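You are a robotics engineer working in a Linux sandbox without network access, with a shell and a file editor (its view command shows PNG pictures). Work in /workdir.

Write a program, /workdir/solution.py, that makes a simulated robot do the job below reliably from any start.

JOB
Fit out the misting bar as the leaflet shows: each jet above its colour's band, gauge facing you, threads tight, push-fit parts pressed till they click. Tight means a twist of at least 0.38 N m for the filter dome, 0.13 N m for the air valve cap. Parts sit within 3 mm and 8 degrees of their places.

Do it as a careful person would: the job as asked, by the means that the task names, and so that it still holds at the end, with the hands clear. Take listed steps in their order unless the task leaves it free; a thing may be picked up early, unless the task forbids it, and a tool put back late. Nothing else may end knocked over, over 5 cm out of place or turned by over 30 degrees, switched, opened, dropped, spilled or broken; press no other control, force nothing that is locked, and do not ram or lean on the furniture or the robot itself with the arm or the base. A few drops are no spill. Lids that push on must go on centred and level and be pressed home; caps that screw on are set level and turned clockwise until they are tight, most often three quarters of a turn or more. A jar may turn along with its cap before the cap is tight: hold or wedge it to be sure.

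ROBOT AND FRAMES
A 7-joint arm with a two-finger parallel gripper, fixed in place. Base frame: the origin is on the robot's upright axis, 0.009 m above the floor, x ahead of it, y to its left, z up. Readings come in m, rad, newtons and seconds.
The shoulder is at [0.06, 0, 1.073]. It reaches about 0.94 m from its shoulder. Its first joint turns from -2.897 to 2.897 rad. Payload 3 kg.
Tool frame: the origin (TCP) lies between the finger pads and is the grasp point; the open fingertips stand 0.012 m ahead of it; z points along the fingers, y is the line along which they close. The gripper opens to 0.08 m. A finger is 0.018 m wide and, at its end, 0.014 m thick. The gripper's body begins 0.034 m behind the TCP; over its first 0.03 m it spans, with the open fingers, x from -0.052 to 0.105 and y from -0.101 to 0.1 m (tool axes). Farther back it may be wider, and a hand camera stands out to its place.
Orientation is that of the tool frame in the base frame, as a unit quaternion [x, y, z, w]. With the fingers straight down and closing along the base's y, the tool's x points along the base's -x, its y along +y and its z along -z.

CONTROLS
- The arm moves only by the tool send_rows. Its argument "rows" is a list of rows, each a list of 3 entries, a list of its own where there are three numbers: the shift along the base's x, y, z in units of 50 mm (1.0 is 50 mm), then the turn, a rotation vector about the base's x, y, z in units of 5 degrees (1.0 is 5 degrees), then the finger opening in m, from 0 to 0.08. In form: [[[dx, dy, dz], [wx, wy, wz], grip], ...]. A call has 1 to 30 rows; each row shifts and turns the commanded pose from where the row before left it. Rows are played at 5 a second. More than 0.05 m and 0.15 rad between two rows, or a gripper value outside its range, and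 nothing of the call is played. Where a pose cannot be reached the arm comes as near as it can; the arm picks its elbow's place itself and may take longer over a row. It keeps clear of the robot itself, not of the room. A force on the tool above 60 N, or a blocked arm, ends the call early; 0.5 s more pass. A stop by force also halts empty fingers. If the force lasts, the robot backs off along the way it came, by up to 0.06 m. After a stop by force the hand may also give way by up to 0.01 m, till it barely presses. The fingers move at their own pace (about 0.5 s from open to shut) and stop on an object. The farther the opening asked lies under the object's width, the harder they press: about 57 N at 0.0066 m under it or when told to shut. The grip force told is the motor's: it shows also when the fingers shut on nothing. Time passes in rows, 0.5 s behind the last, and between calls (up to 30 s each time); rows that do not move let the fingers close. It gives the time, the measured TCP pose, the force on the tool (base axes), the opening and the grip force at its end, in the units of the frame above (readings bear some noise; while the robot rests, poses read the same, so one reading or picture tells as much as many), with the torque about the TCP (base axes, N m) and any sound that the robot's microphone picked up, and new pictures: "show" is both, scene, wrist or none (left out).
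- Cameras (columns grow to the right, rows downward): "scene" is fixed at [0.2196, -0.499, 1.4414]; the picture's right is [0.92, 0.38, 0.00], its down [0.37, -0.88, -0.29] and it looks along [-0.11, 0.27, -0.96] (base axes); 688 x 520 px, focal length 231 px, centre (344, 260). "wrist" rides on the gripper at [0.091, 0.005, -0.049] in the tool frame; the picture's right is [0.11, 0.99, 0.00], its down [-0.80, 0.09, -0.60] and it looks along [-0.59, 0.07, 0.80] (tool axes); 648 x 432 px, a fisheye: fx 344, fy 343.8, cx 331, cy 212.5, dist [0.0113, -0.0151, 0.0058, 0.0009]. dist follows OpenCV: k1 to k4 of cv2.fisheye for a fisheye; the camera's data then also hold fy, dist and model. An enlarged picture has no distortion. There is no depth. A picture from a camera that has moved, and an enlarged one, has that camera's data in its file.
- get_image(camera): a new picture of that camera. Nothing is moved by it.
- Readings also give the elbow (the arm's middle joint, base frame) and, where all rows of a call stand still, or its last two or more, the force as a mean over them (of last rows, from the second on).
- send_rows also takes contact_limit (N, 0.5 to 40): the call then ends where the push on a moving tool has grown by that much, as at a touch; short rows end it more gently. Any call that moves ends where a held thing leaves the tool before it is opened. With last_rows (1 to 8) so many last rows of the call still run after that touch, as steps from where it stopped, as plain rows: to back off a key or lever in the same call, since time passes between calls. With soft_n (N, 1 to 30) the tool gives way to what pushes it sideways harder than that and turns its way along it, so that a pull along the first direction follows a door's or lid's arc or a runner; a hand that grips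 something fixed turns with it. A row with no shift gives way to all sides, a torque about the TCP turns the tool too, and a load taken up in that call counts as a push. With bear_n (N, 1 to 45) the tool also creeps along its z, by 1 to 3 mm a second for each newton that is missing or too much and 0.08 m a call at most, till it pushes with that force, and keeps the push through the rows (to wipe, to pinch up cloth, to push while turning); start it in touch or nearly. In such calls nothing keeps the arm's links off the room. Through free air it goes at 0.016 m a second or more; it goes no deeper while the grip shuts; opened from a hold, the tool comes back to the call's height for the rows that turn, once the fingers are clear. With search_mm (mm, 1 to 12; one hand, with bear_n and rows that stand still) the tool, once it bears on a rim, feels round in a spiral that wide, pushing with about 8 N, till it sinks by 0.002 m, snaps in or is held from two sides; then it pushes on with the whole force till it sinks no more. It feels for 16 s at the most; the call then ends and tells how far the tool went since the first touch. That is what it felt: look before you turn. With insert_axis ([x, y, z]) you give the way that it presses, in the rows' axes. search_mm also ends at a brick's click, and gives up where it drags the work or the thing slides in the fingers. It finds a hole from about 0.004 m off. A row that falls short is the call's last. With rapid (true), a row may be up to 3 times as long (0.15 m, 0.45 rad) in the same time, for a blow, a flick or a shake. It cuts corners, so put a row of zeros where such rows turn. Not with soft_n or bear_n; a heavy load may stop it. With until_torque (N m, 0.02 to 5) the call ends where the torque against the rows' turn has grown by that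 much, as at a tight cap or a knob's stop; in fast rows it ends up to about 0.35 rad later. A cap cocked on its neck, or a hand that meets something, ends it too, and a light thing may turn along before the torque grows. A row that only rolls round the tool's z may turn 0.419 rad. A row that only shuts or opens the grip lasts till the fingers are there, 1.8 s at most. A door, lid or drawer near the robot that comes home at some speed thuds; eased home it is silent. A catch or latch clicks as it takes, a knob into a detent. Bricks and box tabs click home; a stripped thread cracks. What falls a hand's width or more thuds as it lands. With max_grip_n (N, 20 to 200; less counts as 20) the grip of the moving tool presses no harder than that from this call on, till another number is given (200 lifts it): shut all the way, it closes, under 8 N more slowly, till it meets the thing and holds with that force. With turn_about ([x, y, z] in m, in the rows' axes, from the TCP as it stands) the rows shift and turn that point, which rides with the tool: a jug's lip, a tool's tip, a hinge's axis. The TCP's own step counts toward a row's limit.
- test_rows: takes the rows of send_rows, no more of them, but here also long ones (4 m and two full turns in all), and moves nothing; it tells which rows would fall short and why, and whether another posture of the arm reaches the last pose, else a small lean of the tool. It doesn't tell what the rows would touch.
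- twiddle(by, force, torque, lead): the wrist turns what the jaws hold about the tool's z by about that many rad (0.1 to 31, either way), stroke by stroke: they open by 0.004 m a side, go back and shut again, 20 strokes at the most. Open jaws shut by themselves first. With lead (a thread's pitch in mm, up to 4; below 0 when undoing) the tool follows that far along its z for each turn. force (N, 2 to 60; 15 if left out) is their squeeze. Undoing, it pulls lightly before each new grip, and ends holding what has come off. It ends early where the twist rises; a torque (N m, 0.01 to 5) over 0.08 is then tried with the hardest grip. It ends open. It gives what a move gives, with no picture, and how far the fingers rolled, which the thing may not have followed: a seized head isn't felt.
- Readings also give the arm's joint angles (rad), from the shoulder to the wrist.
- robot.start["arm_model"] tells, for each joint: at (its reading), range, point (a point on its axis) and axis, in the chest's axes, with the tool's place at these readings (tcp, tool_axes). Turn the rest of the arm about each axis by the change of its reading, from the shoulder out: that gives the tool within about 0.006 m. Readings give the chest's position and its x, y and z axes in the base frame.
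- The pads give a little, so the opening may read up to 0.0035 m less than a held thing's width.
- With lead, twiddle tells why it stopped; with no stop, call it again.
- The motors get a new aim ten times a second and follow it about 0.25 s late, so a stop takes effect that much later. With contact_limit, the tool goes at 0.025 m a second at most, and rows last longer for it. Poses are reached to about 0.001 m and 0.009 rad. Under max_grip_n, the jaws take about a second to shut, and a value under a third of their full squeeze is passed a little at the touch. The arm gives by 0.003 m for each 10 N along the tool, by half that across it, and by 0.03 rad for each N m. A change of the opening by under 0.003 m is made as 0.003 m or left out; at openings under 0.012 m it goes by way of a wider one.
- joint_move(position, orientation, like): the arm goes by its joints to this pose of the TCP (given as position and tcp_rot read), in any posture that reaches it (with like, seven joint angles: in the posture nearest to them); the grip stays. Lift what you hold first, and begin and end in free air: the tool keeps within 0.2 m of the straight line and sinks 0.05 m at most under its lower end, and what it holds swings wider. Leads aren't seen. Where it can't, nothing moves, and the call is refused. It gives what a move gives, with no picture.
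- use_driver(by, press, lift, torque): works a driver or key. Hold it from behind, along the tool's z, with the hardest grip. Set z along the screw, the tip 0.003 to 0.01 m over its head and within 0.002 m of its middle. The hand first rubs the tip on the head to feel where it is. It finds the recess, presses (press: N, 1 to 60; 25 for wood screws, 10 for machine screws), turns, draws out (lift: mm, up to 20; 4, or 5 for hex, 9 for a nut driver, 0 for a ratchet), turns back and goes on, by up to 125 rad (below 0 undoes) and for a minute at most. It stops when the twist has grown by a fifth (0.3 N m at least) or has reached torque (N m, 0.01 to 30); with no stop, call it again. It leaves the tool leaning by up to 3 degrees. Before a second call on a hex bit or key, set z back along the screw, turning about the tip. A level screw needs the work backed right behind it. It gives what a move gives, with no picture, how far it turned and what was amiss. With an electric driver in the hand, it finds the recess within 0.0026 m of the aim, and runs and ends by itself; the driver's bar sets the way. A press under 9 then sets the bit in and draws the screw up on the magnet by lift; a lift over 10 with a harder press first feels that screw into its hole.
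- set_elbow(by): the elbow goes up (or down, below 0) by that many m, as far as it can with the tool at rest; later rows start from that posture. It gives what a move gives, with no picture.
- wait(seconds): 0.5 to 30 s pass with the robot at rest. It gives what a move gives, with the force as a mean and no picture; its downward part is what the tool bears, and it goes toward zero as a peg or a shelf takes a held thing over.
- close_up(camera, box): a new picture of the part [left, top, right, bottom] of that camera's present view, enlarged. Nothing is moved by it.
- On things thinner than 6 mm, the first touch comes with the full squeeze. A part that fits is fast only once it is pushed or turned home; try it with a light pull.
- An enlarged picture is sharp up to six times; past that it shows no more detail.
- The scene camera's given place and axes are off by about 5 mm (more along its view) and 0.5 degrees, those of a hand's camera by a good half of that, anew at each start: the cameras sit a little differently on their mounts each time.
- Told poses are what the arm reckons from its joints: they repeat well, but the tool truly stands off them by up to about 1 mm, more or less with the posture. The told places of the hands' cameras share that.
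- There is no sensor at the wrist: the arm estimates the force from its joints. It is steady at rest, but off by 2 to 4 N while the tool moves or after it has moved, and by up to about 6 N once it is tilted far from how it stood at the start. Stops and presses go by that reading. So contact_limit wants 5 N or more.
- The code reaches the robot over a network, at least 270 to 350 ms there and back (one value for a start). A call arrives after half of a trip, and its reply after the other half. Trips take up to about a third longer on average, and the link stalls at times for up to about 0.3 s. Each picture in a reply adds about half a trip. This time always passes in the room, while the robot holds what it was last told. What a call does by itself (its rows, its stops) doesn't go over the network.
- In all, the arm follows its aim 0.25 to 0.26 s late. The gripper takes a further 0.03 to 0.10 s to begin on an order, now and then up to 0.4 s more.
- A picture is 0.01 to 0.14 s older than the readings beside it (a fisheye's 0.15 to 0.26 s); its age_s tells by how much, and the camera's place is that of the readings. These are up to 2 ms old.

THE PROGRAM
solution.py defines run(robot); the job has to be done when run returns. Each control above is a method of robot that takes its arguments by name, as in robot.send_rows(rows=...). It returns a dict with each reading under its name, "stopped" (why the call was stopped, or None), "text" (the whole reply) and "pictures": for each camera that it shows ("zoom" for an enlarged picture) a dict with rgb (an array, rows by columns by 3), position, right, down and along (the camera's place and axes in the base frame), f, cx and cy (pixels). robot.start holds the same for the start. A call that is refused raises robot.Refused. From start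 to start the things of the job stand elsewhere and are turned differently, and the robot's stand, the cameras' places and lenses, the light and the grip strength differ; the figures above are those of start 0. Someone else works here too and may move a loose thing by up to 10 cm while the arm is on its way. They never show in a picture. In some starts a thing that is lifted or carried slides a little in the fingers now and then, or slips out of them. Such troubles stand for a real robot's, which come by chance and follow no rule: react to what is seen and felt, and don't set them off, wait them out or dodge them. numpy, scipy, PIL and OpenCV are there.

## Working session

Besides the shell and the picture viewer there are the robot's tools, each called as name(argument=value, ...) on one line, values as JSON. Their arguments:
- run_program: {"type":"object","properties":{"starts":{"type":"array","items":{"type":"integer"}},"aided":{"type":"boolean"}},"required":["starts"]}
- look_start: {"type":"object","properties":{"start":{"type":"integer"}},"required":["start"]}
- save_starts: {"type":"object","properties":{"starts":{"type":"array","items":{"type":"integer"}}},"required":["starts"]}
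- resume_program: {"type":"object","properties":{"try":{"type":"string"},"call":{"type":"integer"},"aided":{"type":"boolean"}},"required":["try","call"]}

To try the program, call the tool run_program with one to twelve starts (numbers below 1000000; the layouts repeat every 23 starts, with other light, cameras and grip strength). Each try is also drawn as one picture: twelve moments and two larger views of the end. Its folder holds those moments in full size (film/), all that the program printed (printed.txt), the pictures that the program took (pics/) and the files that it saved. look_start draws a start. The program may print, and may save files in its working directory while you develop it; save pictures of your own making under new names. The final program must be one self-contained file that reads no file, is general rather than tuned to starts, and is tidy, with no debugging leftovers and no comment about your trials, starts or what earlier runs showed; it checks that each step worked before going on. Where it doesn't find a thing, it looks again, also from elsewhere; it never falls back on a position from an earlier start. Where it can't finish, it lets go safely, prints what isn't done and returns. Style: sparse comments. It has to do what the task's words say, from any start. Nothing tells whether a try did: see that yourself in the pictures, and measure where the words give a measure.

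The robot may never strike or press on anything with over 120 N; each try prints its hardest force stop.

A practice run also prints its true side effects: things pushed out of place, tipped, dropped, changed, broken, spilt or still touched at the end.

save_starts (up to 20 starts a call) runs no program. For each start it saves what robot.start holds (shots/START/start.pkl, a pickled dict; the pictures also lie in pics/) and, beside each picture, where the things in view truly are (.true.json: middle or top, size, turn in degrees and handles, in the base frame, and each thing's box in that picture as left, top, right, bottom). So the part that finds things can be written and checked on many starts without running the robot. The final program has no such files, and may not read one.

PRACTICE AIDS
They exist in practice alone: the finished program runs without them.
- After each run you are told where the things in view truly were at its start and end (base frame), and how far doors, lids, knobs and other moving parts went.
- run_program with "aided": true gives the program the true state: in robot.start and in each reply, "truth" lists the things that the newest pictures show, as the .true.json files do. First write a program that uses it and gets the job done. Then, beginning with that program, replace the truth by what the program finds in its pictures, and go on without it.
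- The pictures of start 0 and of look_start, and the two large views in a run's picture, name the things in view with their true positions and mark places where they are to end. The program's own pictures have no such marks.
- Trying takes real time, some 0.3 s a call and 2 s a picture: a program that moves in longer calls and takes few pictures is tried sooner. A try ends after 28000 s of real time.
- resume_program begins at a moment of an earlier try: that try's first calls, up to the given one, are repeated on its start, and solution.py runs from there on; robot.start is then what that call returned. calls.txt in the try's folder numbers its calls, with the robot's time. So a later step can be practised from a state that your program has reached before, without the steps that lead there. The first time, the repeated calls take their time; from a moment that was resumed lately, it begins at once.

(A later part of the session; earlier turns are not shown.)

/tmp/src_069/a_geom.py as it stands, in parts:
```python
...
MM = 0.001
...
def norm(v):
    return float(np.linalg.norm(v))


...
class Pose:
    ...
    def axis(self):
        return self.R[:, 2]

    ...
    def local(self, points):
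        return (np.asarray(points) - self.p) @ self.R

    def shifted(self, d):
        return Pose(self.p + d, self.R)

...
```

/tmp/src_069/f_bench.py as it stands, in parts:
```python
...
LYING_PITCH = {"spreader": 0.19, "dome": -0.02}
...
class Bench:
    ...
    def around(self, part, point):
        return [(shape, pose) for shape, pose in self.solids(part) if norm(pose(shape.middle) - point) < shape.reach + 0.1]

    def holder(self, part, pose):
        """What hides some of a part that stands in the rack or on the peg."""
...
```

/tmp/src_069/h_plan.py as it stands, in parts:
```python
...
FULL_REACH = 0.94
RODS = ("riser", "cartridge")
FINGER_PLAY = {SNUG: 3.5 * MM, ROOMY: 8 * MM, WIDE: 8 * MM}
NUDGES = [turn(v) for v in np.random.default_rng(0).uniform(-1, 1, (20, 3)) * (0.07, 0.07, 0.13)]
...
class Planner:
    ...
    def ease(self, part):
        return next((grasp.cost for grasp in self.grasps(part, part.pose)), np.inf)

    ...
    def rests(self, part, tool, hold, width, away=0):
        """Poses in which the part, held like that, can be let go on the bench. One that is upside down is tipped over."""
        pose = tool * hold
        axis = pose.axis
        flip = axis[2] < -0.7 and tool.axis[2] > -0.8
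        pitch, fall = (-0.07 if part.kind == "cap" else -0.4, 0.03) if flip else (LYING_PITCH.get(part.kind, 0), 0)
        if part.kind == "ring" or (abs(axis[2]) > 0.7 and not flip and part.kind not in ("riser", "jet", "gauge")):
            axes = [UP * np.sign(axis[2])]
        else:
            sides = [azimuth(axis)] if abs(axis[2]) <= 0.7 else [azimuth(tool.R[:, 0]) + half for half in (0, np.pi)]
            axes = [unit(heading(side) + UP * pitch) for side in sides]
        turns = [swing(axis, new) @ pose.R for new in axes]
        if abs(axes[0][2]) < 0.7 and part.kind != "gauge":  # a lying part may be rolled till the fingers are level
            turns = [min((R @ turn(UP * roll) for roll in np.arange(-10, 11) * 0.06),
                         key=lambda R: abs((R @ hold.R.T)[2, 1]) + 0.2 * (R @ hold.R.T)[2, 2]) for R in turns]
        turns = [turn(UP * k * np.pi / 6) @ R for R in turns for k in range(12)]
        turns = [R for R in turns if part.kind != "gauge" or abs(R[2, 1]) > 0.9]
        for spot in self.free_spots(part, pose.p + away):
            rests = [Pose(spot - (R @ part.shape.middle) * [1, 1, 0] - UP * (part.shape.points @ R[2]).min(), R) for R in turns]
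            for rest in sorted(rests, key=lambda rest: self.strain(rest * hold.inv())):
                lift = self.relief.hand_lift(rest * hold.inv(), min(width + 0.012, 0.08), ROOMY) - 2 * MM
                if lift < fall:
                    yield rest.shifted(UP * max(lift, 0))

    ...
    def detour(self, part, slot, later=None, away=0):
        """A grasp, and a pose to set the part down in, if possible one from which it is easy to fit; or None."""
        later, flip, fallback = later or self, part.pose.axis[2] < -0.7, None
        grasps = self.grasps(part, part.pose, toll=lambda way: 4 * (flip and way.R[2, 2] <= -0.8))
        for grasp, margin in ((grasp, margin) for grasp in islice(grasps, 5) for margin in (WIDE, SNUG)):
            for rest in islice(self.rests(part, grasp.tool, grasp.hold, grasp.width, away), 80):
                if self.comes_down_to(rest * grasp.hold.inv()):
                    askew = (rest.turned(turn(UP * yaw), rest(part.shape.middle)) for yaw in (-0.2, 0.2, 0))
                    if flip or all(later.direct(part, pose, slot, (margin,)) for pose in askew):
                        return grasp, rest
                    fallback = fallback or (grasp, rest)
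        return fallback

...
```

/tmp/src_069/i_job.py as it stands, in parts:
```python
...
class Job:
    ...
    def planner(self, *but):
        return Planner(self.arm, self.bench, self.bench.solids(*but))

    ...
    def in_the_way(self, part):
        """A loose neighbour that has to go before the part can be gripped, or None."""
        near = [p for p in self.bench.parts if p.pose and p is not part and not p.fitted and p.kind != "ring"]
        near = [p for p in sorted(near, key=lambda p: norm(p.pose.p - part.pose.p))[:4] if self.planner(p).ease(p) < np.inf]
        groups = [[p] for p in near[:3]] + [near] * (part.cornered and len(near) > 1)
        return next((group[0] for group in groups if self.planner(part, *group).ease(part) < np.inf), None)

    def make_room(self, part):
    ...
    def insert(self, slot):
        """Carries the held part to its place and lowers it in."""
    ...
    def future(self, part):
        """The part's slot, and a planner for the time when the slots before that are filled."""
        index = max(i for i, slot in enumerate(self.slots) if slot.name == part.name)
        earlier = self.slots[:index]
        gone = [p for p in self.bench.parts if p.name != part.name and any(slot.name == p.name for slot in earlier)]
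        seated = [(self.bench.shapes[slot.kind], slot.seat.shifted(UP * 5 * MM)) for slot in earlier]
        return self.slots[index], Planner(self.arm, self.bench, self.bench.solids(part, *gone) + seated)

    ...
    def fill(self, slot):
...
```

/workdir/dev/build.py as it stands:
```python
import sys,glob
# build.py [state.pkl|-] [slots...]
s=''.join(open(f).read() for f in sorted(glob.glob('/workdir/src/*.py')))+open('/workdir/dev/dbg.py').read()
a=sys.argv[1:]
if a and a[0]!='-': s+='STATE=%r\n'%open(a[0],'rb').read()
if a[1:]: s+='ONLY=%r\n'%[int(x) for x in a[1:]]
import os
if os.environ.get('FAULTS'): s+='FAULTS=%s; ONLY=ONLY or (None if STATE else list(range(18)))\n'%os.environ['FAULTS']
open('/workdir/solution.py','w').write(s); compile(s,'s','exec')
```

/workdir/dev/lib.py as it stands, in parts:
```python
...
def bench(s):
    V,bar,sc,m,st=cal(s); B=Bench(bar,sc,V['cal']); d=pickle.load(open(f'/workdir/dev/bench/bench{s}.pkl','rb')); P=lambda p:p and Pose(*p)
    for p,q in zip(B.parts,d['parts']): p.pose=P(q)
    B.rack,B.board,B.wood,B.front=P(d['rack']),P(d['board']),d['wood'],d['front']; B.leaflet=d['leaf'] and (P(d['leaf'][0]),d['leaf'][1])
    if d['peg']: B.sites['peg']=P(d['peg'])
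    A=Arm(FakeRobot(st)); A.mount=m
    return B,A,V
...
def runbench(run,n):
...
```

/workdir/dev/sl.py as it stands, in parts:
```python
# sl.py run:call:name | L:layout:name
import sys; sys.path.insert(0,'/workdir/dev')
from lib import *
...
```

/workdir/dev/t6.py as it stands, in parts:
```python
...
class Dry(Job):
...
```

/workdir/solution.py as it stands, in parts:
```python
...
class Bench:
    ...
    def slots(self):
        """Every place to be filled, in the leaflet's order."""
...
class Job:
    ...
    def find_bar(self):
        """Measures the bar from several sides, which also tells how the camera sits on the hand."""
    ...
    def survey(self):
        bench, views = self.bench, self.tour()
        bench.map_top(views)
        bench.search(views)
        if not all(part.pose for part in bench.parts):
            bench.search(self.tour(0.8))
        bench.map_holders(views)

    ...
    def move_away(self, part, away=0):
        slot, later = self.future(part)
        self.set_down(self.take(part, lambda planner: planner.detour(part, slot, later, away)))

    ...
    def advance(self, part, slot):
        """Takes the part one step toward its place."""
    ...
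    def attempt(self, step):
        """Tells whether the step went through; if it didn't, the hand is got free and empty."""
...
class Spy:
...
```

```bash
cd /workdir; sed -n '1,24p;47,113p;133,440p' src/f_bench.py
```

```text
# ---------------------------------------------------------------- what is on the bench

HUES = {"blue": (222, 25), "green": (138, 25), "orange": (21, 12), "red": (-1, 18), "yellow": (46, 9)}
STOCK = [("float", "yellow"), ("ring", "red"), ("cartridge", "yellow"), ("cap", "red"), ("dome", "black"),
         ("gauge", "grey")] + [("riser", "black"), ("spreader", "grey")] * 4 + [("jet", c) for c in COLOURS]
FIXED_PLACES = (("float", "valve"), ("ring", "head"), ("cartridge", "head"), ("cap", "valve"), ("dome", "head"),
                ("gauge", "gauge port"))
LYING_PITCH = {"spreader": 0.19, "dome": -0.02}
WORK_AREA = np.array([[-0.56, -0.36], [0.66, 0.26]])
LEAFLET_LEAN = np.radians(31)


def hsv(rgb):
    return cv2.cvtColor(np.float32(rgb).reshape(1, -1, 3), cv2.COLOR_RGB2HSV)[0].T.reshape((3,) + np.shape(rgb)[:-1])


def ramp(x, zero, one):
    return np.clip((x - zero) / (one - zero), 0, 1)


def warmth(rgb):
    return (rgb[..., 0] - rgb[..., 2]) / (rgb[..., 0] + rgb[..., 2] + 0.05)


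        self.mouth = host[1](UP * host[0].height)
        self.seat = Pose(self.mouth - UP * self.depth, host[1].R)

    def rise(self, pose):
        """How far a part at that pose stands above the seat; endless if it is not in the mouth."""
        off, highest = pose.p - self.seat.p, self.depth + 2 * MM * (HANDLING[self.kind].fixing == "thread")
        return off[2] if norm(off[:2]) < 3 * MM and off[2] < highest and pose.axis[2] > 0.99 else np.inf


class Bench:
    """The bar, the parts and the things round them, as far as they have been seen."""

    def __init__(self, bar, scale, views):
        self.bar, self.mm, self.shapes = bar, MM * scale, make_shapes(scale)
        self.level = bar.p[2]
        self.parts = [Part(kind, colour, self.shapes[kind]) for kind, colour in STOCK]
        self.ports = [Pose(bar(np.array([x, 0, PORT_TOP]) * self.mm), bar.R) for x in PORT_X]
        self.sites = {name: Pose(bar(np.array([x, 0, top]) * self.mm), bar.R) for name, (x, top) in FIXTURES.items()}
        self.rack = self.board = self.leaflet = self.wood = None
        self.front, self.refuted = WORK_AREA[0, 1], []
        rim = np.array([heading(a) for a in np.arange(12) * np.pi / 6]) * 7 * self.mm
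        self.white = self.colour_at([(view, port.p + rim) for view in views for port in self.ports])
        self.bands = self.read_bands(views)

    def slots(self):
        """Every place to be filled, in the leaflet's order."""
        def stacked(kind, below, names):
            return [Slot(kind, (self.shapes[s.kind], s.seat), self.mm, name) for s, name in zip(below, names)]

        fixed = [Slot(kind, (self.shapes[site], self.sites[site]), self.mm) for kind, site in FIXED_PLACES]
        risers = [Slot("riser", (self.shapes["port"], port), self.mm) for port in self.ports]
        jets = stacked("jet", risers, [f"{band} jet" for band in self.bands])
        return fixed + risers + jets + stacked("spreader", jets, [None] * 4)

    @staticmethod
    def colour_at(spots):
        seen = [sample(view.smooth(0.8), view.project(points))[view.inside(view.project(points), 2)
                                                               & ~behind_hand(view, points)] for view, points in spots]
        return np.median(np.concatenate(seen), 0)

    def read_bands(self, views):
        """The band colour of each port; the light shifts all four hues alike."""
        hues = []
        for port in self.ports:
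            spots = [(view, np.array([port.p + (heading(azimuth(view.cam.p - port.p) + a) * 10.8 - UP * 7) * self.mm
                                      for a in np.linspace(-0.7, 0.7, 7)])) for view in views]
            hues.append(hsv(self.colour_at(spots) / self.white)[0])

        def mismatch(order):
            off = wrap(np.radians(np.array(hues) - [HUES[colour][0] for colour in order]))
            return off.var() + 0.1 * off.mean() ** 2

        return min(permutations(COLOURS), key=mismatch)

    def tint(self, colour):
        """A function that tells, from 0 to 1, how much pixels have that colour."""
        def share(rgb):
            rgb = rgb / self.white
            hue, saturation, value = hsv(rgb)
            if colour in HUES:
                middle, width = HUES[colour]
                pale = 0.28 if middle > 90 else np.clip(hsv(self.wood)[1] + 0.04, 0.42, 0.54)
                off = np.abs((hue - middle + 180) % 360 - 180)
                return ramp(off, width + 3, width - 2) * ramp(saturation, pale, pale + 0.13)
            if colour == "black":
                return ramp((rgb[..., 0] - rgb[..., 2]) / (self.wood[0] - self.wood[2]), 0.5, 0.2) * ramp(value, 0.72, 0.5)
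            return ramp(warmth(rgb) / warmth(self.wood), 0.7, 0.1) * ramp(value, 0.35, 0.55)
    def around(self, part, point):
        return [(shape, pose) for shape, pose in self.solids(part) if norm(pose(shape.middle) - point) < shape.reach + 0.1]

    def holder(self, part, pose):
        """What hides some of a part that stands in the rack or on the peg."""
        foot = HOLDER_LEVEL.get(part.kind, np.inf) * self.mm + self.level
        if pose.axis[2] < 0.9 or abs(pose.p[2] - foot) > 7 * MM:
            return []
        if part.kind == "ring":
            return [(self.shapes["peg"], Pose([*pose.p[:2], foot]))]
        return [(self.shapes["holder"], Pose([*pose.p[:2], self.level]))]

    def likeness(self, view, part, pose, others, by_colour=True):
        """How well the picture bears out that the part is at that pose, from 0 to 1, and how much of it shows."""
        slack = ROUGHNESS.get(part.kind, 0.35 * MM)
        match = Match(view, part.shape, pose, max(MM, 1.5 * slack), others)
        if match.share < 0.3 or match.outline.sum() < 8:
            return 0.0, 0.0
        inside = sample(view.smooth(0.8), match.uv - max(1.2 * MM / match.pixel, 2) * match.n)
        edges = match.support(slack).mean()
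        colour = self.tint(part.colour)(inside).mean() / (0.45 if part.kind in ("float", "ring", "cap", "jet") else 0.2)
        stem = match.P[:, 2] < 21 * self.mm
        if part.kind == "gauge" and stem.sum() > 15:  # its mirror sides make weak edges, so the brass stem counts too
            hue, saturation, _ = hsv(inside[stem] / self.white)
            edges *= 0.7 + 0.55 * ramp(np.mean((np.abs(hue - 44) < 14) & (saturation > hsv(self.wood)[1] + 0.1)), 0.1, 0.4)
        return edges * (min(1, colour) if by_colour else 1), match.share

    def stances(self, part):
        """The ways in which a part can rest: its rotation, and how high its foot is if it is in its holder."""
        upright = [turn(UP * a) for a in np.arange(12) * np.pi / 12] if part.kind == "gauge" else [np.eye(3)]
        ways = [(R, None) for R in upright if part.kind not in ("riser", "jet")]
        if part.kind in HOLDER_LEVEL:
            ways.append((np.eye(3), HOLDER_LEVEL[part.kind] * self.mm))
        if part.kind in ("cap", "dome", "spreader"):
            ways.append((turn(EX * np.pi), None))
        if part.kind == "ring" and part.handled:  # it may hang askew on its peg or on the bar
            askew = [turn(heading(k * np.pi / 6) * tilt) for k in range(12) for tilt in (0.2, 0.42, 0.65)]
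            ways += [(R, foot and foot * self.mm) for R in askew for foot in (None, 29, 46, 66)]
        if part.kind != "ring":
            lying = turn(EY * (np.pi / 2 - LYING_PITCH.get(part.kind, 0))) @ turn(UP * np.pi / 2)
            count = {"riser": 72, "gauge": 72, "dome": 48, "spreader": 16, "cap": 16}.get(part.kind, 24)
            ways += [(turn(UP * a) @ lying, None) for a in np.arange(count) * 2 * np.pi / count]
        if part.kind == "gauge":  # on its rim and the end of its stem
            ways += [(turn(UP * a) @ turn(EY * np.radians(67.5)), None) for a in np.arange(72) * np.pi / 36]
        return ways

    def resting(self, view, uv, shape, R, foot):
        middle = R @ shape.middle
        if foot is None:
            height = middle[2] - (shape.points @ R[2]).min()
            height += self.support(view.at_height(uv, self.level + height + 4 * MM))
        else:
            height = self.level + foot + middle[2]
        return Pose(view.at_height(uv, height) - middle, R)

    def recognise(self, view, part, uv, radius):
        """The likeliest pose of the part within radius of that pixel, with its likeness."""
        shape = part.shape
        point = view.at_height(uv, self.level + shape.reach)
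        others = [(s, p) for s, p in self.solids(part)
                  if norm(p(s.middle) - point) < s.reach + shape.reach + radius + 0.06]
        hunt = Hunt(view, shape, point, radius, None if part.colour == "grey" else self.tint(part.colour))
        tries = [(*hunt.best(self.resting(view, uv, shape, *way)), way) for way in self.stances(part)]
        tries.sort(key=lambda t: -t[0])
        best, spread = (0.0, None), np.array([3 * MM, 3 * MM, 1.5 * MM, 0.06, 0.06, 0.15])
        for score, spot, way in tries[:4] + [t for t in tries[4:] if t[2][0][2, 2] > 0.99][:2]:
            if score < max(0.14, 0.65 * tries[0][0]):
                continue
            start = self.resting(view, spot, shape, *way)
            round_it = others + self.holder(part, start)
            askew = part.kind == "ring" and start.axis[2] < 0.99
            pose = fit([view], shape, start, spread * (1 + 2 * askew), round_it, COARSE)
            likeness, share = self.likeness(view, part, pose, round_it)
            likeness *= min(1, 0.7 + share ** 2) * (1 - 0.08 * askew - 0.25 * (part.kind == "gauge" and start.axis[2] > 0.9))
            if likeness > best[0] and abs((pose(shape.middle) - start(shape.middle))[2]) < 0.012:
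                best = (likeness, pose)
        return best

    def confirm(self, view, part, pose):
        """The part's pose in a close view, given where it should be, or None."""
        middle = pose(part.shape.middle)
        others = self.around(part, middle) + self.holder(part, pose)
        starts = [pose]
        if part.kind == "jet" and pose.axis[2] < 0.7:
            starts.append(pose.turned(turn(UP * np.pi), pose(UP * 16 * self.mm)))
        fits = [fit([view], part.shape, start, [3 * MM, 3 * MM, MM, 0.05, 0.05, 0.15], others, COARSE) for start in starts]
        if part.kind == "gauge" and abs(pose.R[2, 1]) > 0.9:  # its mirror rim hardly shows, so try it dead flat too
            R = swing(fits[0].R[:, 1], UP * np.sign(pose.R[2, 1])) @ fits[0].R
            flat = self.resting(view, view.project(fits[0](part.shape.middle)), part.shape, R, None)
            fits.append(fit([view], part.shape, flat, [2 * MM, 2 * MM, 0.1 * MM, 1e-4, 1e-4, 0.1], others, COARSE))
        best = max([(self.likeness(view, part, found, others, part.kind != "spreader")[0], found) for found in fits],
                   key=lambda b: b[0])
        if best[0] < 0.8:
            best = max(best, self.recognise(view, part, view.project(middle), 0.016), key=lambda b: b[0])
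        if best[0] < 0.52:
            return None
        flipped = part.kind == "gauge" and best[1].R[:, 1] @ pose.R[:, 1] < 0
        return best[1] * Pose(R=turn(UP * np.pi * flipped))

    def in_mouth(self, view, part, *seats):
        """The part's pose if it stands on or straight above its seat, in one of the given turns, or None."""
        others = self.around(part, seats[0].p)
        axes = turn(UP * azimuth(seats[0].p - view.cam.p))
        fits = [fit([view], part.shape, seat.shifted(UP * rise * MM), [1e-6, 1.5 * MM, 2 * MM, 0.02, 0.01, 0.1], others, FINE, axes)
                for seat in seats for rise in (0, 2.5, 5, 7.5, 10)]
        best = max([(self.likeness(view, part, found, others)[0], found) for found in fits], key=lambda b: b[0])
        return best[1] if best[0] > (0.8 if part.kind == "ring" else 0.6) else None

    def in_fingers(self, view, part, pose, by_colour):
        """The pose of a held part that may have slid or swung from where it was gripped, or None."""
        tool, others, best = view.tool, self.around(part, pose.p), (0.5, None)
        loose = 0.08 if part.kind in ("gauge", "spreader", "ring") else 0.02
        for tip, drop in product((0, 0.25, -0.25, 0.6, -0.6), (0, 5 * MM, -5 * MM, 10 * MM)):
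            start = pose.turned(turn(tool.R[:, 1] * tip), tool(UP * PAD_NOTCH[2])).shifted(-UP * drop)
            for reaches, play in ((FINE, 0.002), (COARSE, 0.1)):
                found = fit([view], part.shape, start, [2 * MM, 0.5 * MM, 2 * MM, loose, play, loose], others, reaches, tool.R)
                score = self.likeness(view, part, found, others, by_colour)[0] - 0.3 * angle(found.axis, pose.axis)
                best = max(best, (score, found), key=lambda b: b[0])
            if best[0] > 0.8:
                break
        return best[1]

    def borne_out(self, views, part, pose):
        """The part's mean likeness in those of the views that show its place, or 1 if none does."""
        others = self.solids(part) + self.holder(part, pose)
        scores = [self.likeness(view, part, fit([view], part.shape, pose, [1.5 * MM] * 3 + [0.04] * 3, others,
                                                (3.5 * MM,) + FINE), others)
                  for view in views if view.inside(view.project(pose(part.shape.middle)), 35)]
        likeness, share = np.array(scores + [(1, 0.01)]).T
        return np.average(likeness, weights=share ** 2)

    def blobs(self, view, part):
        """Patches of the part's colour and size that no known thing accounts for: (strength, pixel)."""
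        step = 3
        uv = np.stack(np.meshgrid(*[np.arange(1, n, step) for n in view.size]), -1)
        rgb = sample(view.smooth(1.5), uv)
        colour = self.tint(part.colour)(rgb).astype(np.float32)
        if part.colour == "grey":
            colour *= np.minimum(rgb.mean(2) / np.median(rgb), 1.5)
        points = view.at_height(uv, self.level + part.shape.reach)
        on_bar = self.bar.local(points)[..., :2]
        free = np.all((on_bar > (WORK_AREA[0, 0], self.front - 0.012)) & (on_bar < WORK_AREA[1]), -1)
        free[free] = ~behind_hand(view, points[free])
        free = free.astype(np.uint8)
        clouds = [pose(shape.points[::5]) for shape, pose in self.solids() if shape is not self.shapes["peg"]]
        for cloud in clouds + [self.leaflet_face(0.03)]:
            cloud = cloud[unit(cloud - view.cam.p) @ view.cam.axis > 0.3]
            if len(cloud) > 2:
                cv2.fillConvexPoly(free, cv2.convexHull(np.int32(view.project(cloud) / step)), 0)
        free = cv2.erode(free, None)
        size = 0.7 * part.shape.radius / view.pixel(points[len(points) // 2, points.shape[1] // 2]) / step
        colour *= free if part.colour != "grey" else 1
        contrast = cv2.GaussianBlur(colour, (0, 0), size) - cv2.GaussianBlur(colour, (0, 0), 2.5 * size)
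        contrast = contrast * (free | (part.kind == "ring")) / {"ring": 0.25, "cartridge": 0.5}.get(part.kind, 1)
        found = []
        while len(found) < 10:
            _, strength, _, spot = cv2.minMaxLoc(contrast)
            if strength < 0.07:
                break
            found.append((strength, uv[spot[::-1]]))
            cv2.circle(contrast, spot, int(2.5 * size) + 2, 0, -1)
        if part.kind == "spreader":  # grey on grey makes no patch
            plate = view.project(self.bar([np.array([x, y, 20]) * self.mm for x in range(-195, 315, 36) for y in (-32, 32)]))
            found += [(0.1, spot) for spot in plate[view.inside(plate, 60)]]
        if part.kind == "riser":  # they stand in a row
            row = [p.pose(p.shape.middle) for p in self.parts if p.kind == "riser" and p.pose and not p.fitted]
            beside = [view.project(a + unit(b - a) * side * self.mm) for a, b in zip(row, row[1:] + row[:1]) for side in (-60, 60)]
            found += [(0.24, spot) for spot in beside if view.inside(spot, 40)]
        return found

    def search(self, views):
        """Looks in the views for the parts whose place is not known."""
        for weakest, enough in ((0.25, 0.72), (0.07, 0.6)):
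            tried = {}
            for part in sorted(self.parts, key=lambda p: SEARCH_ORDER.index(p.kind)):
                if part.pose:
                    continue
                if part.name not in tried:
                    blobs = [(strength * view.centrality(uv), view, uv)
                             for view in views for strength, uv in self.blobs(view, part) if strength > weakest]
                    tried[part.name] = iter(sorted(blobs, key=lambda b: -b[0])[:120 if part.kind == "spreader" else 25])
                for _, view, uv in tried[part.name]:
                    if any(other.pose and other.name == part.name and view.covers(other, uv) for other in self.parts):
                        continue
                    likeness, pose = self.recognise(view, part, uv, max(part.shape.reach, 0.02))
                    needed = enough + 0.12 * (part.kind == "spreader")
                    witnesses = [] if likeness > 0.75 and part.colour != "grey" else [v for v in views if v is not view]
                    if likeness > needed and not self.taken(part, pose) and self.borne_out(witnesses, part, pose) > needed - 0.1:
                        part.pose = pose
                        if part.kind == "gauge":
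                            self.find_dial(views, part)
                        break
        self.tell_red_from_orange(views)

    def review(self, views):
        """Forgets the places of loose parts that are no longer there, and looks for all that are missing."""
        for part in self.parts:
            if part.pose and not part.fitted and self.borne_out(views, part, part.pose) < 0.35:
                part.last, part.pose = part.pose.p, None
        self.search(views)
        self.find_rack(views)

    def tell_red_from_orange(self, views):
        jets = [part for part in self.parts if part.name in ("orange jet", "red jet")]
        for jet in jets:
            if jet.pose and jet.hue is None:
                body = jet.pose(jet.shape.points[::7] * [0.6, 0.6, 0.2] + UP * 13 * self.mm)
                jet.hue = wrap(np.radians(hsv(self.colour_at([(view, body) for view in views]) / self.white)[0]))
        orange, red = jets
        if orange.pose and red.pose and orange.hue < red.hue:
            orange.pose, orange.hue, red.pose, red.hue = red.pose, red.hue, orange.pose, orange.hue

    def taken(self, part, pose):
        """Whether something else is already there, or close looks have shown that the part isn't."""
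        points, middle = pose(part.shape.points[::3]), pose(part.shape.middle)
        if sum(kind == part.kind and norm(place - middle) < 8 * MM for kind, place in self.refuted) > 1:
            return True
        for shape, other in self.solids(part):
            if norm(other(shape.middle) - middle) < shape.reach + part.shape.reach:
                inside = (shape.crossings(other.local(points), np.ones(3)) > 0).sum(1) % 2
                if inside.mean() > (0.08 if part.colour == "grey" else 0.3):
                    return True
        return any(other.pose and other is not part and not other.fitted
                   and norm(other.pose(other.shape.middle) - middle) < 0.012 for other in self.parts)

    def find_dial(self, views, gauge):
        """Turns the gauge's frame so that the face with the marks on it looks along -y."""
        centre = GAUGE_CENTRE * self.mm
        sights = [(unit(gauge.pose.local(view.cam.p) - centre)[1], view) for view in views
                  if view.inside(view.project(gauge.pose(centre)), 30)]
        side, view = max(sights, key=lambda s: abs(s[0]), default=(0, None))
        if abs(side) < 0.3:
            return
        x, z = np.meshgrid(*[np.arange(-17, 17, 0.5)] * 2)
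        face = gauge.pose(centre + np.stack([x, 0 * x + 11 * np.sign(side), z], -1) * self.mm)
        grey = cv2.GaussianBlur(sample(view.smooth(0.8), view.project(face)).mean(2), (0, 0), 0.8)
        marks = 1 - grey / (cv2.morphologyEx(grey, cv2.MORPH_CLOSE, np.ones((11, 11))) + 1e-6)
        if (np.percentile(marks[np.hypot(x, z) < 14], 90) > 0.07) == (side > 0):
            gauge.pose = gauge.pose * Pose(R=turn(UP * np.pi))

    def leaflet_face(self, step):
        if self.leaflet is None:
            return np.zeros((0, 3))
        frame, width = self.leaflet
        x, z = np.meshgrid(np.linspace(0, width, int(width / step) + 2), np.arange(0, 0.38, step))
        return frame(np.stack([x, z * np.tan(LEAFLET_LEAN), z], -1).reshape(-1, 3))

    def map_top(self, views):
        """Finds the colour of the bench top, its front edge and the foot of the leaflet."""
        cell, low, high = 4 * MM, np.array([-0.45, -0.45]), (0.55, 0.32)
        plans = [plan_view(view, self.bar, low, high, cell) for view in views]
        x, y = np.meshgrid(np.arange(low[0], high[0], cell), np.arange(low[1], high[1], cell))
        self.wood = np.median(np.concatenate([rgb[seen & (np.abs(y + 0.08) < 0.15)] for rgb, seen in plans]), 0) / self.white
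        seen = np.any([seen for _, seen in plans], 0)
        wood = np.any([seen & (warmth(rgb / self.white) > 0.55 * warmth(self.wood)) for rgb, seen in plans], 0)
        self.front = y[np.argmax(wood.sum(1) > 0.6 * seen.sum(1) + 10), 0]
        paper = np.float32(np.where(wood, -1, seen & (y > PLATE[1, 1] * self.mm + 0.008)))
        best, middle = 0.7, tuple((np.array([0.06, 0.13]) - low) / cell)
        for yaw in np.arange(-30, 31):
            warp = cv2.getRotationMatrix2D(middle, float(yaw), 1)
            level = cv2.warpAffine(paper, warp, paper.shape[::-1])
            band = cv2.blur(level, (91, 5))
            _, score, _, (u, v) = cv2.minMaxLoc(band[6:] - band[:-6])
            if score > best:
                gaps = np.flatnonzero(np.r_[True, level[v + 4:v + 10, 1:-1].mean(0) < -0.3, True])
                left, right = min(gaps[gaps <= u].max(), u - 45), max(gaps[gaps >= u].min(), u + 45)
                corner = cv2.invertAffineTransform(warp) @ [left, v + 3, 1] * cell + low
                best = score
                self.leaflet = (self.bar * Pose([*corner, 0], turn(UP * np.radians(yaw))), (right - left) * cell)

    def standing(self, kind):
        return [part.pose.p for part in self.parts if part.kind == kind and part.pose and self.holder(part, part.pose)]

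    def find_rack(self, views):
        """Places the rack by its holes, unless it stands where it did."""
        cell, (low, high) = 2 * MM, WORK_AREA
        pits, covered, best = 0, 0.3, (0.25 * len(RACK_HOLES), None)
        for rgb, seen in (plan_view(view, self.bar.shifted(UP * RACK[1, 2] * self.mm), low, high, cell) for view in views):
            grey = rgb.mean(2) + 0.01
            pits, covered = pits + seen * (1 - grey / cv2.morphologyEx(grey, cv2.MORPH_CLOSE, np.ones((7, 7)))), covered + seen
        pits = cv2.GaussianBlur(pits / covered, (0, 0), 1) - cv2.GaussianBlur(pits / covered, (0, 0), 5) * 3
        for foot in self.standing("riser"):
            cv2.circle(pits, np.round((self.bar.local(foot)[:2] - low) / cell).astype(int).tolist(), 1, 0.4, -1)
        for R in (turn(UP * yaw) for yaw in np.radians(np.arange(-90, 90))):
            holes = np.round(RACK_HOLES * self.mm @ R.T / cell).astype(int)
            _, score, _, spot = cv2.minMaxLoc(sum(np.roll(pits, (-y, -x), (0, 1)) for x, y, _ in holes))
            best = max(best, (score, self.bar * Pose([*(low + cell * np.array(spot)), 0], R)), key=lambda b: b[0])
        if best[1] and (not self.rack or np.abs(best[1](RACK * self.mm) - self.rack(RACK * self.mm)).max() > 4 * MM):
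            self.rack = best[1]

    def map_holders(self, views):
        """Places the rack by the risers that stand in it, and the ring's board by the hole beside the ring."""
        feet = sorted(self.standing("riser"), key=lambda p: p @ self.bar.R[:, 0])
        if len(feet) == 4:
            self.rack = Pose([*np.mean(feet, 0)[:2], self.level], turn(UP * azimuth(feet[-1] - feet[0])))
        else:
            self.find_rack(views)
        for foot in self.standing("ring"):
            def darkness(yaw):
                hole = Pose([*foot[:2], self.level], turn(UP * yaw))(BOARD_HOLE * self.mm)
                rim = np.array([heading(a) for a in np.arange(8) * np.pi / 4]) * self.mm
                spots = [[(view, hole + r * rim) for view in views] for r in (2.5, 12)]
                return np.nan_to_num(self.colour_at(spots[0]).mean() / self.colour_at(spots[1]).mean(), nan=1)

            yaws = np.radians(np.arange(0, 360, 1.5))
            dark = np.array([darkness(yaw) for yaw in yaws])
            yaw = yaws[np.argmin(sum(np.roll(dark, k) for k in range(-2, 3)))]
            self.board = Pose([*foot[:2], self.level], turn(UP * yaw))
```

```bash
cd /workdir; cat > /tmp/e.py <<'E'
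import sys; sys.path.insert(0,'/workdir/dev'); from ed import sub
sub('f_bench.py',
("""        others = self.around(part, middle) + self.holder(part, pose)
        starts = [pose]
""","""        others = self.around(part, middle) + self.holder(part, pose)
        ray, sunk = view.cam.p - middle, max(self.level - pose(part.shape.points)[:, 2].min(), 0)
        starts = [pose.shifted(ray * sunk / max(ray[2], 0.02))]
"""))
sub('i_job.py',
("""        near = [p for p in sorted(near, key=lambda p: norm(p.pose.p - part.pose.p))[:4] if self.planner(p).ease(p) < np.inf]
        groups = [[p] for p in near[:3]] + [near] * (part.cornered and len(near) > 1)
        return next((group[0] for group in groups if self.planner(part, *group).ease(part) < np.inf), None)
""","""        near = [p for p in sorted(near, key=lambda p: norm(p.pose.p - part.pose.p))[:4] if part.cornered or p.kind != "riser"]
        groups = [[p] for p in near[:3]] + [near] * (part.cornered and len(near) > 1)
        return next((p for group in groups if self.planner(part, *group).ease(part) < np.inf
                     for p in group if self.planner(p).detour(p, *self.future(p))), None)
"""))
sub('h_plan.py',
("""        later, flip, fallback = later or self, part.pose.axis[2] < -0.7, None
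        grasps = self.grasps(part, part.pose, toll=lambda way: 4 * (flip and way.R[2, 2] <= -0.8))
""","""        later, flip, fallback = later or self, part.pose.axis[2] < -0.7, None
        lay_down = part.pose.axis[2] > 0.7 and part.kind in STEMMED
        grasps = self.grasps(part, part.pose, toll=lambda way: 4 * (flip and way.R[2, 2] <= -0.8 or lay_down and way.R[2, 0] > -0.6))
"""),
("""part.kind not in ("riser", "jet", "gauge")):""","""part.kind not in STEMMED):"""),
("""RODS = ("riser", "cartridge")
""","""RODS, STEMMED = ("riser", "cartridge"), ("riser", "jet", "gauge")
"""))
E
python /tmp/e.py; cd dev; cat > /tmp/q.py <<'E'
import sys; sys.path.insert(0,'/workdir/dev')
from t6 import *
B,A=runbench('070_start344',68); J=Dry(A,B); t=time.time()
for p in B.parts:
    if p.kind=='riser':
        d=J.planner(p).detour(p,*J.future(p)); print(d and (d[0].cost,d[0].tool.R[:,0]@B.bar.R,B.bar.local(d[1].p),d[1].axis),time.time()-t)
for slot in J.slots: J.cur=slot; J.fill(slot)
print(J.out,time.time()-t)
E
python /tmp/q.py; python sl.py 070_start344:68:blue_jet
```

```text
None 1.2215938568115234
None 2.3756396770477295
None 3.578972578048706
None 4.767087459564209
['PUSH@0blue jet[-47.   8.   0.]', '@7jet:D2.6', 'jet:D1.5', 'jet:D2.4'] 52.59313702583313
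070_start344:68:blue_jet False [ 73. -90.  16.] az 156 1s esc 32 touch 68 (array([ 49., -91.,  39.]), 'x', array([ 0.1 , -0.99,  0.  ]), 'z', array([-0.29, -0.03, -0.96]), 0.08, array([-47.,   8.,   0.]), 'PUSH')
    then 1.4262233713135228
```

```bash
cd /workdir; cat > /tmp/e.py <<'E'
import sys; sys.path.insert(0,'/workdir/dev'); from ed import sub
sub('h_plan.py',
("""        pitch, fall = (-0.07 if part.kind == "cap" else -0.4, 0.03) if flip else (LYING_PITCH.get(part.kind, 0), 0)
""","""        pitch = (-0.07 if part.kind == "cap" else -0.4) if flip else LYING_PITCH.get(part.kind, 0)
        fall = 0.03 if flip else 5 * MM if part.kind in STEMMED and axis[2] > 0.7 else 0
"""))
E
python /tmp/e.py; cd dev; sed -i '$d' /tmp/q.py; sed -i '$d' /tmp/q.py; python /tmp/q.py
```

```text
(np.float64(1.2891372428121735), array([ 0.1875, -0.6801, -0.7087]), array([ 0.3603, -0.0767,  0.0126]), array([ 0.0215, -0.9998,  0.    ])) 0.45096540451049805
(np.float64(1.2098602189403158), array([ 0.0108, -0.7105, -0.7036]), array([ 0.3985, -0.0857,  0.0114]), array([ 0.2873, -0.9579,  0.    ])) 0.810448408126831
(np.float64(1.2672857091279155), array([-0.3507, -0.6119, -0.709 ]), array([ 0.3538, -0.0852,  0.0128]), array([ 0.2757, -0.9612,  0.    ])) 1.5885472297668457
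(np.float64(1.2471634817504573), array([ 0.1816, -0.6808, -0.7096]), array([ 0.3497, -0.0951,  0.0107]), array([ 0.5113, -0.8594,  0.    ])) 1.9467687606811523
```

```bash
cd /workdir; python dev/build.py -; cat >> solution.py <<'E'
def run(robot):
    robot=Spy(robot); job=Job(robot); job.find_bar(); job.survey()
    R=[p for p in job.bench.parts if p.kind=='riser'][:2]
    for p in R: job.attempt(lambda: job.move_away(p))
    for p,slot in zip(R,job.slots[6:]):
        for _ in range(5):
            if not p.fitted: job.attempt(lambda: job.advance(p,slot))
        print(p.fitted)
E
```

```text
(no output)
```

run_program(starts=[298,283])

```text
start 298: the program ran to its end; ended at 257 s after 112 calls; force stops 0; side effects: none; picture: runs/071_start298/film.png
truly, at the start (base frame, m): seal ring middle [0.191, 0.573, 0.768], turned -39.0 degrees; valve float middle [0.596, 0.145, 0.759], turned -130.0 degrees; mesh cartridge middle [0.306, 0.688, 0.771], turned -124.0 degrees; filter dome middle [0.316, 0.821, 0.766], turned -13.0 degrees; air valve cap middle [0.655, 0.127, 0.753], turned 141.0 degrees; small pressure gauge middle [0.435, 0.542, 0.756], turned -62.0 degrees; mist riser middle [0.489, 0.398, 0.787], turned 156.0 degrees; mist riser middle [0.535, 0.355, 0.787], turned -54.0 degrees; mist riser middle [0.582, 0.311, 0.787], turned 116.0 degrees; mist riser middle [0.628, 0.267, 0.787], turned -137.0 degrees; blue jet middle [0.507, 0.433, 0.749], turned 112.0 degrees; orange jet middle [0.649, 0.332, 0.749], turned -174.0 degrees; green jet middle [0.488, 0.226, 0.749], turned 104.0 degrees; red jet middle [0.536, 0.403, 0.748], turned 40.0 degrees; mist spreader middle [0.312, 0.62, 0.749], turned 22.0 degrees;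 mist spreader middle [0.182, 0.496, 0.749], turned 88.0 degrees
truly, at the end (base frame, m): seal ring middle [0.191, 0.573, 0.768], turned -39.0 degrees; valve float middle [0.596, 0.145, 0.759], turned -130.0 degrees; mesh cartridge middle [0.306, 0.688, 0.771], turned -124.0 degrees; filter dome middle [0.316, 0.821, 0.766], turned -13.0 degrees; air valve cap middle [0.655, 0.127, 0.753], turned 141.0 degrees; small pressure gauge middle [0.435, 0.542, 0.756], turned -62.0 degrees; mist riser middle [0.489, 0.398, 0.787], turned 156.0 degrees; mist riser middle [0.517, 0.548, 0.829], turned -55.0 degrees; mist riser middle [0.567, 0.5, 0.829], turned 155.0 degrees; blue jet middle [0.507, 0.433, 0.749], turned 112.0 degrees; orange jet middle [0.649, 0.332, 0.749], turned -174.0 degrees; red jet middle [0.536, 0.403, 0.748], turned 40.0 degrees; mist spreader middle [0.312, 0.62, 0.749], turned 22.0 degrees; mist spreader middle [0.182, 0.496, 0.749], turned 88.0 degrees; mist spreader middle [0.408, 0.432, 0.749], turned 82.0 degrees; mist spreader middle [0.201, 0.716, 0.749], turned -65.0 degrees
True
True

start 283: the program ran to its end; ended at 221 s after 96 calls; force stops 0; side effects: none; picture: runs/071_start283/film.png
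truly, at the start (base frame, m): seal ring middle [-0.003, 0.679, 0.76], turned -57.0 degrees; valve float middle [0.233, 0.578, 0.751], turned -162.0 degrees; mesh cartridge middle [0.057, 0.758, 0.763], turned 35.0 degrees; filter dome middle [0.206, 0.485, 0.758], turned 119.0 degrees; air valve cap middle [0.514, 0.323, 0.745], turned 36.0 degrees; small pressure gauge middle [0.24, 0.661, 0.748], turned -33.0 degrees; mist riser middle [0.365, 0.556, 0.777], turned 63.0 degrees; mist riser middle [0.414, 0.523, 0.777], turned -44.0 degrees; mist riser middle [0.464, 0.489, 0.777], turned -176.0 degrees; mist riser middle [0.514, 0.456, 0.777], turned 96.0 degrees; blue jet middle [0.4, 0.368, 0.741], turned 83.0 degrees; orange jet middle [0.439, 0.383, 0.741], turned 123.0 degrees; green jet middle [0.542, 0.51, 0.749], turned -102.0 degrees; red jet middle [0.444, 0.569, 0.749], turned 115.0 degrees; mist spreader middle [0.607, 0.426, 0.742], turned 85.0 degrees; mist spreader middle [0.292, 0.405, 0.742], turned -153.0 degrees
truly, at the end (base frame, m): seal ring middle [-0.003, 0.679, 0.76], turned -57.0 degrees; valve float middle [0.233, 0.578, 0.751], turned -162.0 degrees; mesh cartridge middle [0.057, 0.758, 0.763], turned 35.0 degrees; air valve cap middle [0.514, 0.323, 0.745], turned 36.0 degrees; small pressure gauge middle [0.24, 0.661, 0.748], turned -33.0 degrees; mist riser middle [0.365, 0.556, 0.777], turned 63.0 degrees; mist riser middle [0.354, 0.66, 0.817], turned -29.0 degrees; mist riser middle [0.298, 0.693, 0.817], turned 166.0 degrees; mist riser middle [0.514, 0.456, 0.777], turned 96.0 degrees; green jet middle [0.542, 0.51, 0.749], turned -102.0 degrees; red jet middle [0.444, 0.569, 0.749], turned 115.0 degrees; mist spreader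 middle [0.607, 0.426, 0.742], turned 85.0 degrees; mist spreader middle [-0.002, 0.577, 0.742], turned 101.0 degrees; misting parts block middle [0.421, 0.479, 0.741], turned -34.0 degrees; leaflet middle [0.544, 0.826, 0.867], turned -26.0 degrees; gauge block middle [0.024, 0.655, 0.749], turned -43.0 degrees
True
True
```

```bash
cd /workdir; cat src/*.py > /tmp/all.py; awk 'length>125{print FILENAME": "FNR": "$0}' src/*.py; python -m pyflakes /tmp/all.py 2>&1 | head; grep -n "#" src/*.py | grep -v "# -----" | cut -c1-190; head -22 src/a_geom.py
```

```text
src/d_models.py: 56:               ([(0, -11), (20.6, -11), (22, -9.6), (22, 9.6), (20.6, 11), (0, 11)], [1, 4], Pose(GAUGE_CENTRE * MM, ALONG_Y))],
src/f_bench.py: 237:         fits = [fit([view], part.shape, seat.shifted(UP * rise * MM), [1e-6, 1.5 * MM, 2 * MM, 0.02, 0.01, 0.1], others, FINE, axes)
src/f_bench.py: 249:                 found = fit([view], part.shape, start, [2 * MM, 0.5 * MM, 2 * MM, loose, play, loose], others, reaches, tool.R)
src/f_bench.py: 300:             beside = [view.project(a + unit(b - a) * side * self.mm) for a, b in zip(row, row[1:] + row[:1]) for side in (-60, 60)]
src/f_bench.py: 321:                     if likeness > needed and not self.taken(part, pose) and self.borne_out(witnesses, part, pose) > needed - 0.1:
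src/f_bench.py: 413:             pits, covered = pits + seen * (1 - grey / cv2.morphologyEx(grey, cv2.MORPH_CLOSE, np.ones((7, 7)))), covered + seen
src/h_plan.py: 55:         middles = [wrist + side * axes[5] + share * (elbow - wrist) for side in (-0.005, 0.04, 0.08) for share in (0, 0.25, 0.5)]
src/h_plan.py: 134:             in_palm = any(((points > low - 2 * MM) & (points < high + 2 * MM)).all(1).any() for low, high in hand_boxes(0)[6:11])
src/h_plan.py: 152:         if part.cornered and abs(pose(part.shape.points)[:, 2].min() - self.bench.support(middle)) < 5 * MM and part.kind != "ring":
src/h_plan.py: 153:             ways += [Way(way.cost + abs(aside), way.R, way.height, False, aside) for way in ways for aside in (-1, -0.5, 0.5, 1)]
src/h_plan.py: 210:         spots = bench.bar([[x, y, 0] for x in np.arange(-0.36, 0.48, 0.015) for y in np.arange(bench.front + 0.06, 0, 0.015)])
src/h_plan.py: 239:             rests = [Pose(spot - (R @ part.shape.middle) * [1, 1, 0] - UP * (part.shape.points @ R[2]).min(), R) for R in turns]
src/h_plan.py: 254:         return min((tool.shifted(UP * self.relief.lift(tool(points), ROOMY)) for tool in tools), key=lambda tool: round(tool.p[2], 3)) * hold
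src/h_plan.py: 260:         grasps = self.grasps(part, part.pose, toll=lambda way: 4 * (flip and way.R[2, 2] <= -0.8 or lay_down and way.R[2, 0] > -0.6))
src/h_plan.py: 311:             tips = product([7 * np.sign(pitch)] if pitch else (0, 4, -4, 7, -7), [11 * np.sign(roll)] if roll else (0, 7, -7))
src/h_plan.py: 312:             hands += [(Pose(point - R @ [x, y + np.sign(y) * gap / 2, 12] * MM, R), gap * MM) for x, y in tips if y or not gap]
src/h_plan.py: 314:         return sorted(hands, key=lambda hand: self.strain(hand[0]) + 100 * norm((hand[0].p - point)[:2]) + 5 * norm(hand[0].axis[:2]))
src/h_plan.py: 331:                 square = [hand for hand in hands if not pushing or np.abs(unit(hand[0].R.T[:2] * [1, 1, 0]) @ way).max() > 0.95]
src/i_job.py: 35:             arm.go(path[0], *path, path[-1], goal, stride=0.035 if not self.held else 0.008 if self.held.kind == "ring" else 0.018)
src/i_job.py: 62:         return next((tool for tool in tools if planner.relief.hand_lift(tool, 0.08, WIDE) < -0.02 and planner.reaches(tool)), None)
src/i_job.py: 97:         sightings = [s for x in (-0.03, 0.16) for s in sight_ports(arm.close_up(rough([x, 0, 0.05]), 0.14), rough, 1.0, 0.026)]
src/i_job.py: 251:         arm.move(arm.aim.shifted(-unit(shift) * 2 * MM if pushing else UP * 7 * MM), stride=0.0005)  # a quick release sets it rolling
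src/i_job.py: 261:         near = [p for p in sorted(near, key=lambda p: norm(p.pose.p - part.pose.p))[:4] if part.cornered or p.kind != "riser"]
src/i_job.py: 286:             found = self.bench.in_fingers(arm.close_up(pose(part.shape.middle), part.shape.reach + 0.01), part, pose, arm.squeeze < 5)
src/i_job.py: 523:             return part.setbacks + (min(self.planner(part).ease(part), 4) + norm(part.pose.p - slot.seat.p) if part.pose else 5)
python3.13: No module named pyflakes
src/d_models.py:22:# Heights in mm: where a part is gripped, how much higher will do, how deep it sits; the grip force in N.
src/f_bench.py:155:        if part.kind == "gauge" and stem.sum() > 15:  # its mirror sides make weak edges, so the brass stem counts too
src/f_bench.py:168:        if part.kind == "ring" and part.handled:  # it may hang askew on its peg or on the bar
src/f_bench.py:175:        if part.kind == "gauge":  # on its rim and the end of its stem
src/f_bench.py:220:        if part.kind == "gauge" and abs(pose.R[2, 1]) > 0.9:  # its mirror rim hardly shows, so try it dead flat too
src/f_bench.py:295:        if part.kind == "spreader":  # grey on grey makes no patch
src/f_bench.py:298:        if part.kind == "riser":  # they stand in a row
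src/g_arm.py:122:            elif "left the tool" in stopped:  # the next look at the fingers tells whether it is really gone
src/h_plan.py:59:# A way to grip: the hand's rotation, the height on the part in mm, whether the part can be fitted from that hold,
src/h_plan.py:60:# and by what share of the jaws' spare travel the hand stands aside, so that one finger sweeps the part in.
src/h_plan.py:142:            if proper or part.kind in RODS:  # the jaws square and centre it as they shut
src/h_plan.py:233:        if abs(axes[0][2]) < 0.7 and part.kind != "gauge":  # a lying part may be rolled till the fingers are level
src/i_job.py:17:    # ---- getting about
src/i_job.py:74:    # ---- finding things
src/i_job.py:170:    # ---- handling
src/i_job.py:251:        arm.move(arm.aim.shifted(-unit(shift) * 2 * MM if pushing else UP * 7 * MM), stride=0.0005)  # a quick release sets it rolling
src/i_job.py:377:        way = -UP - 0.18 * heading(arm.bearing(arm.tool.p))  # a loaded arm gives outward as well as upward
src/i_job.py:402:            if side is off and ring.pose.axis[2] < 0.99:  # it is wedged askew, so one pad eases its low side up
src/i_job.py:432:            if part.efforts and slot.rise(part.pose) > 2 * SEATED:  # the thread has not taken
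"""Fits out the misting bar: finds each part with the hand camera, stands it upright and seats it."""
import re
from collections import namedtuple
from functools import cached_property, lru_cache
from heapq import heapify, heappop, heappush
from itertools import islice, permutations, product

import cv2
import numpy as np
from scipy.optimize import least_squares
from scipy.spatial.transform import Rotation

MM = 0.001
EX, EY, UP = np.eye(3)


# ---------------------------------------------------------------- geometry

def unit(v):
    v = np.asarray(v, float)
    return v / (np.linalg.norm(v, axis=-1, keepdims=True) + 1e-12)
```

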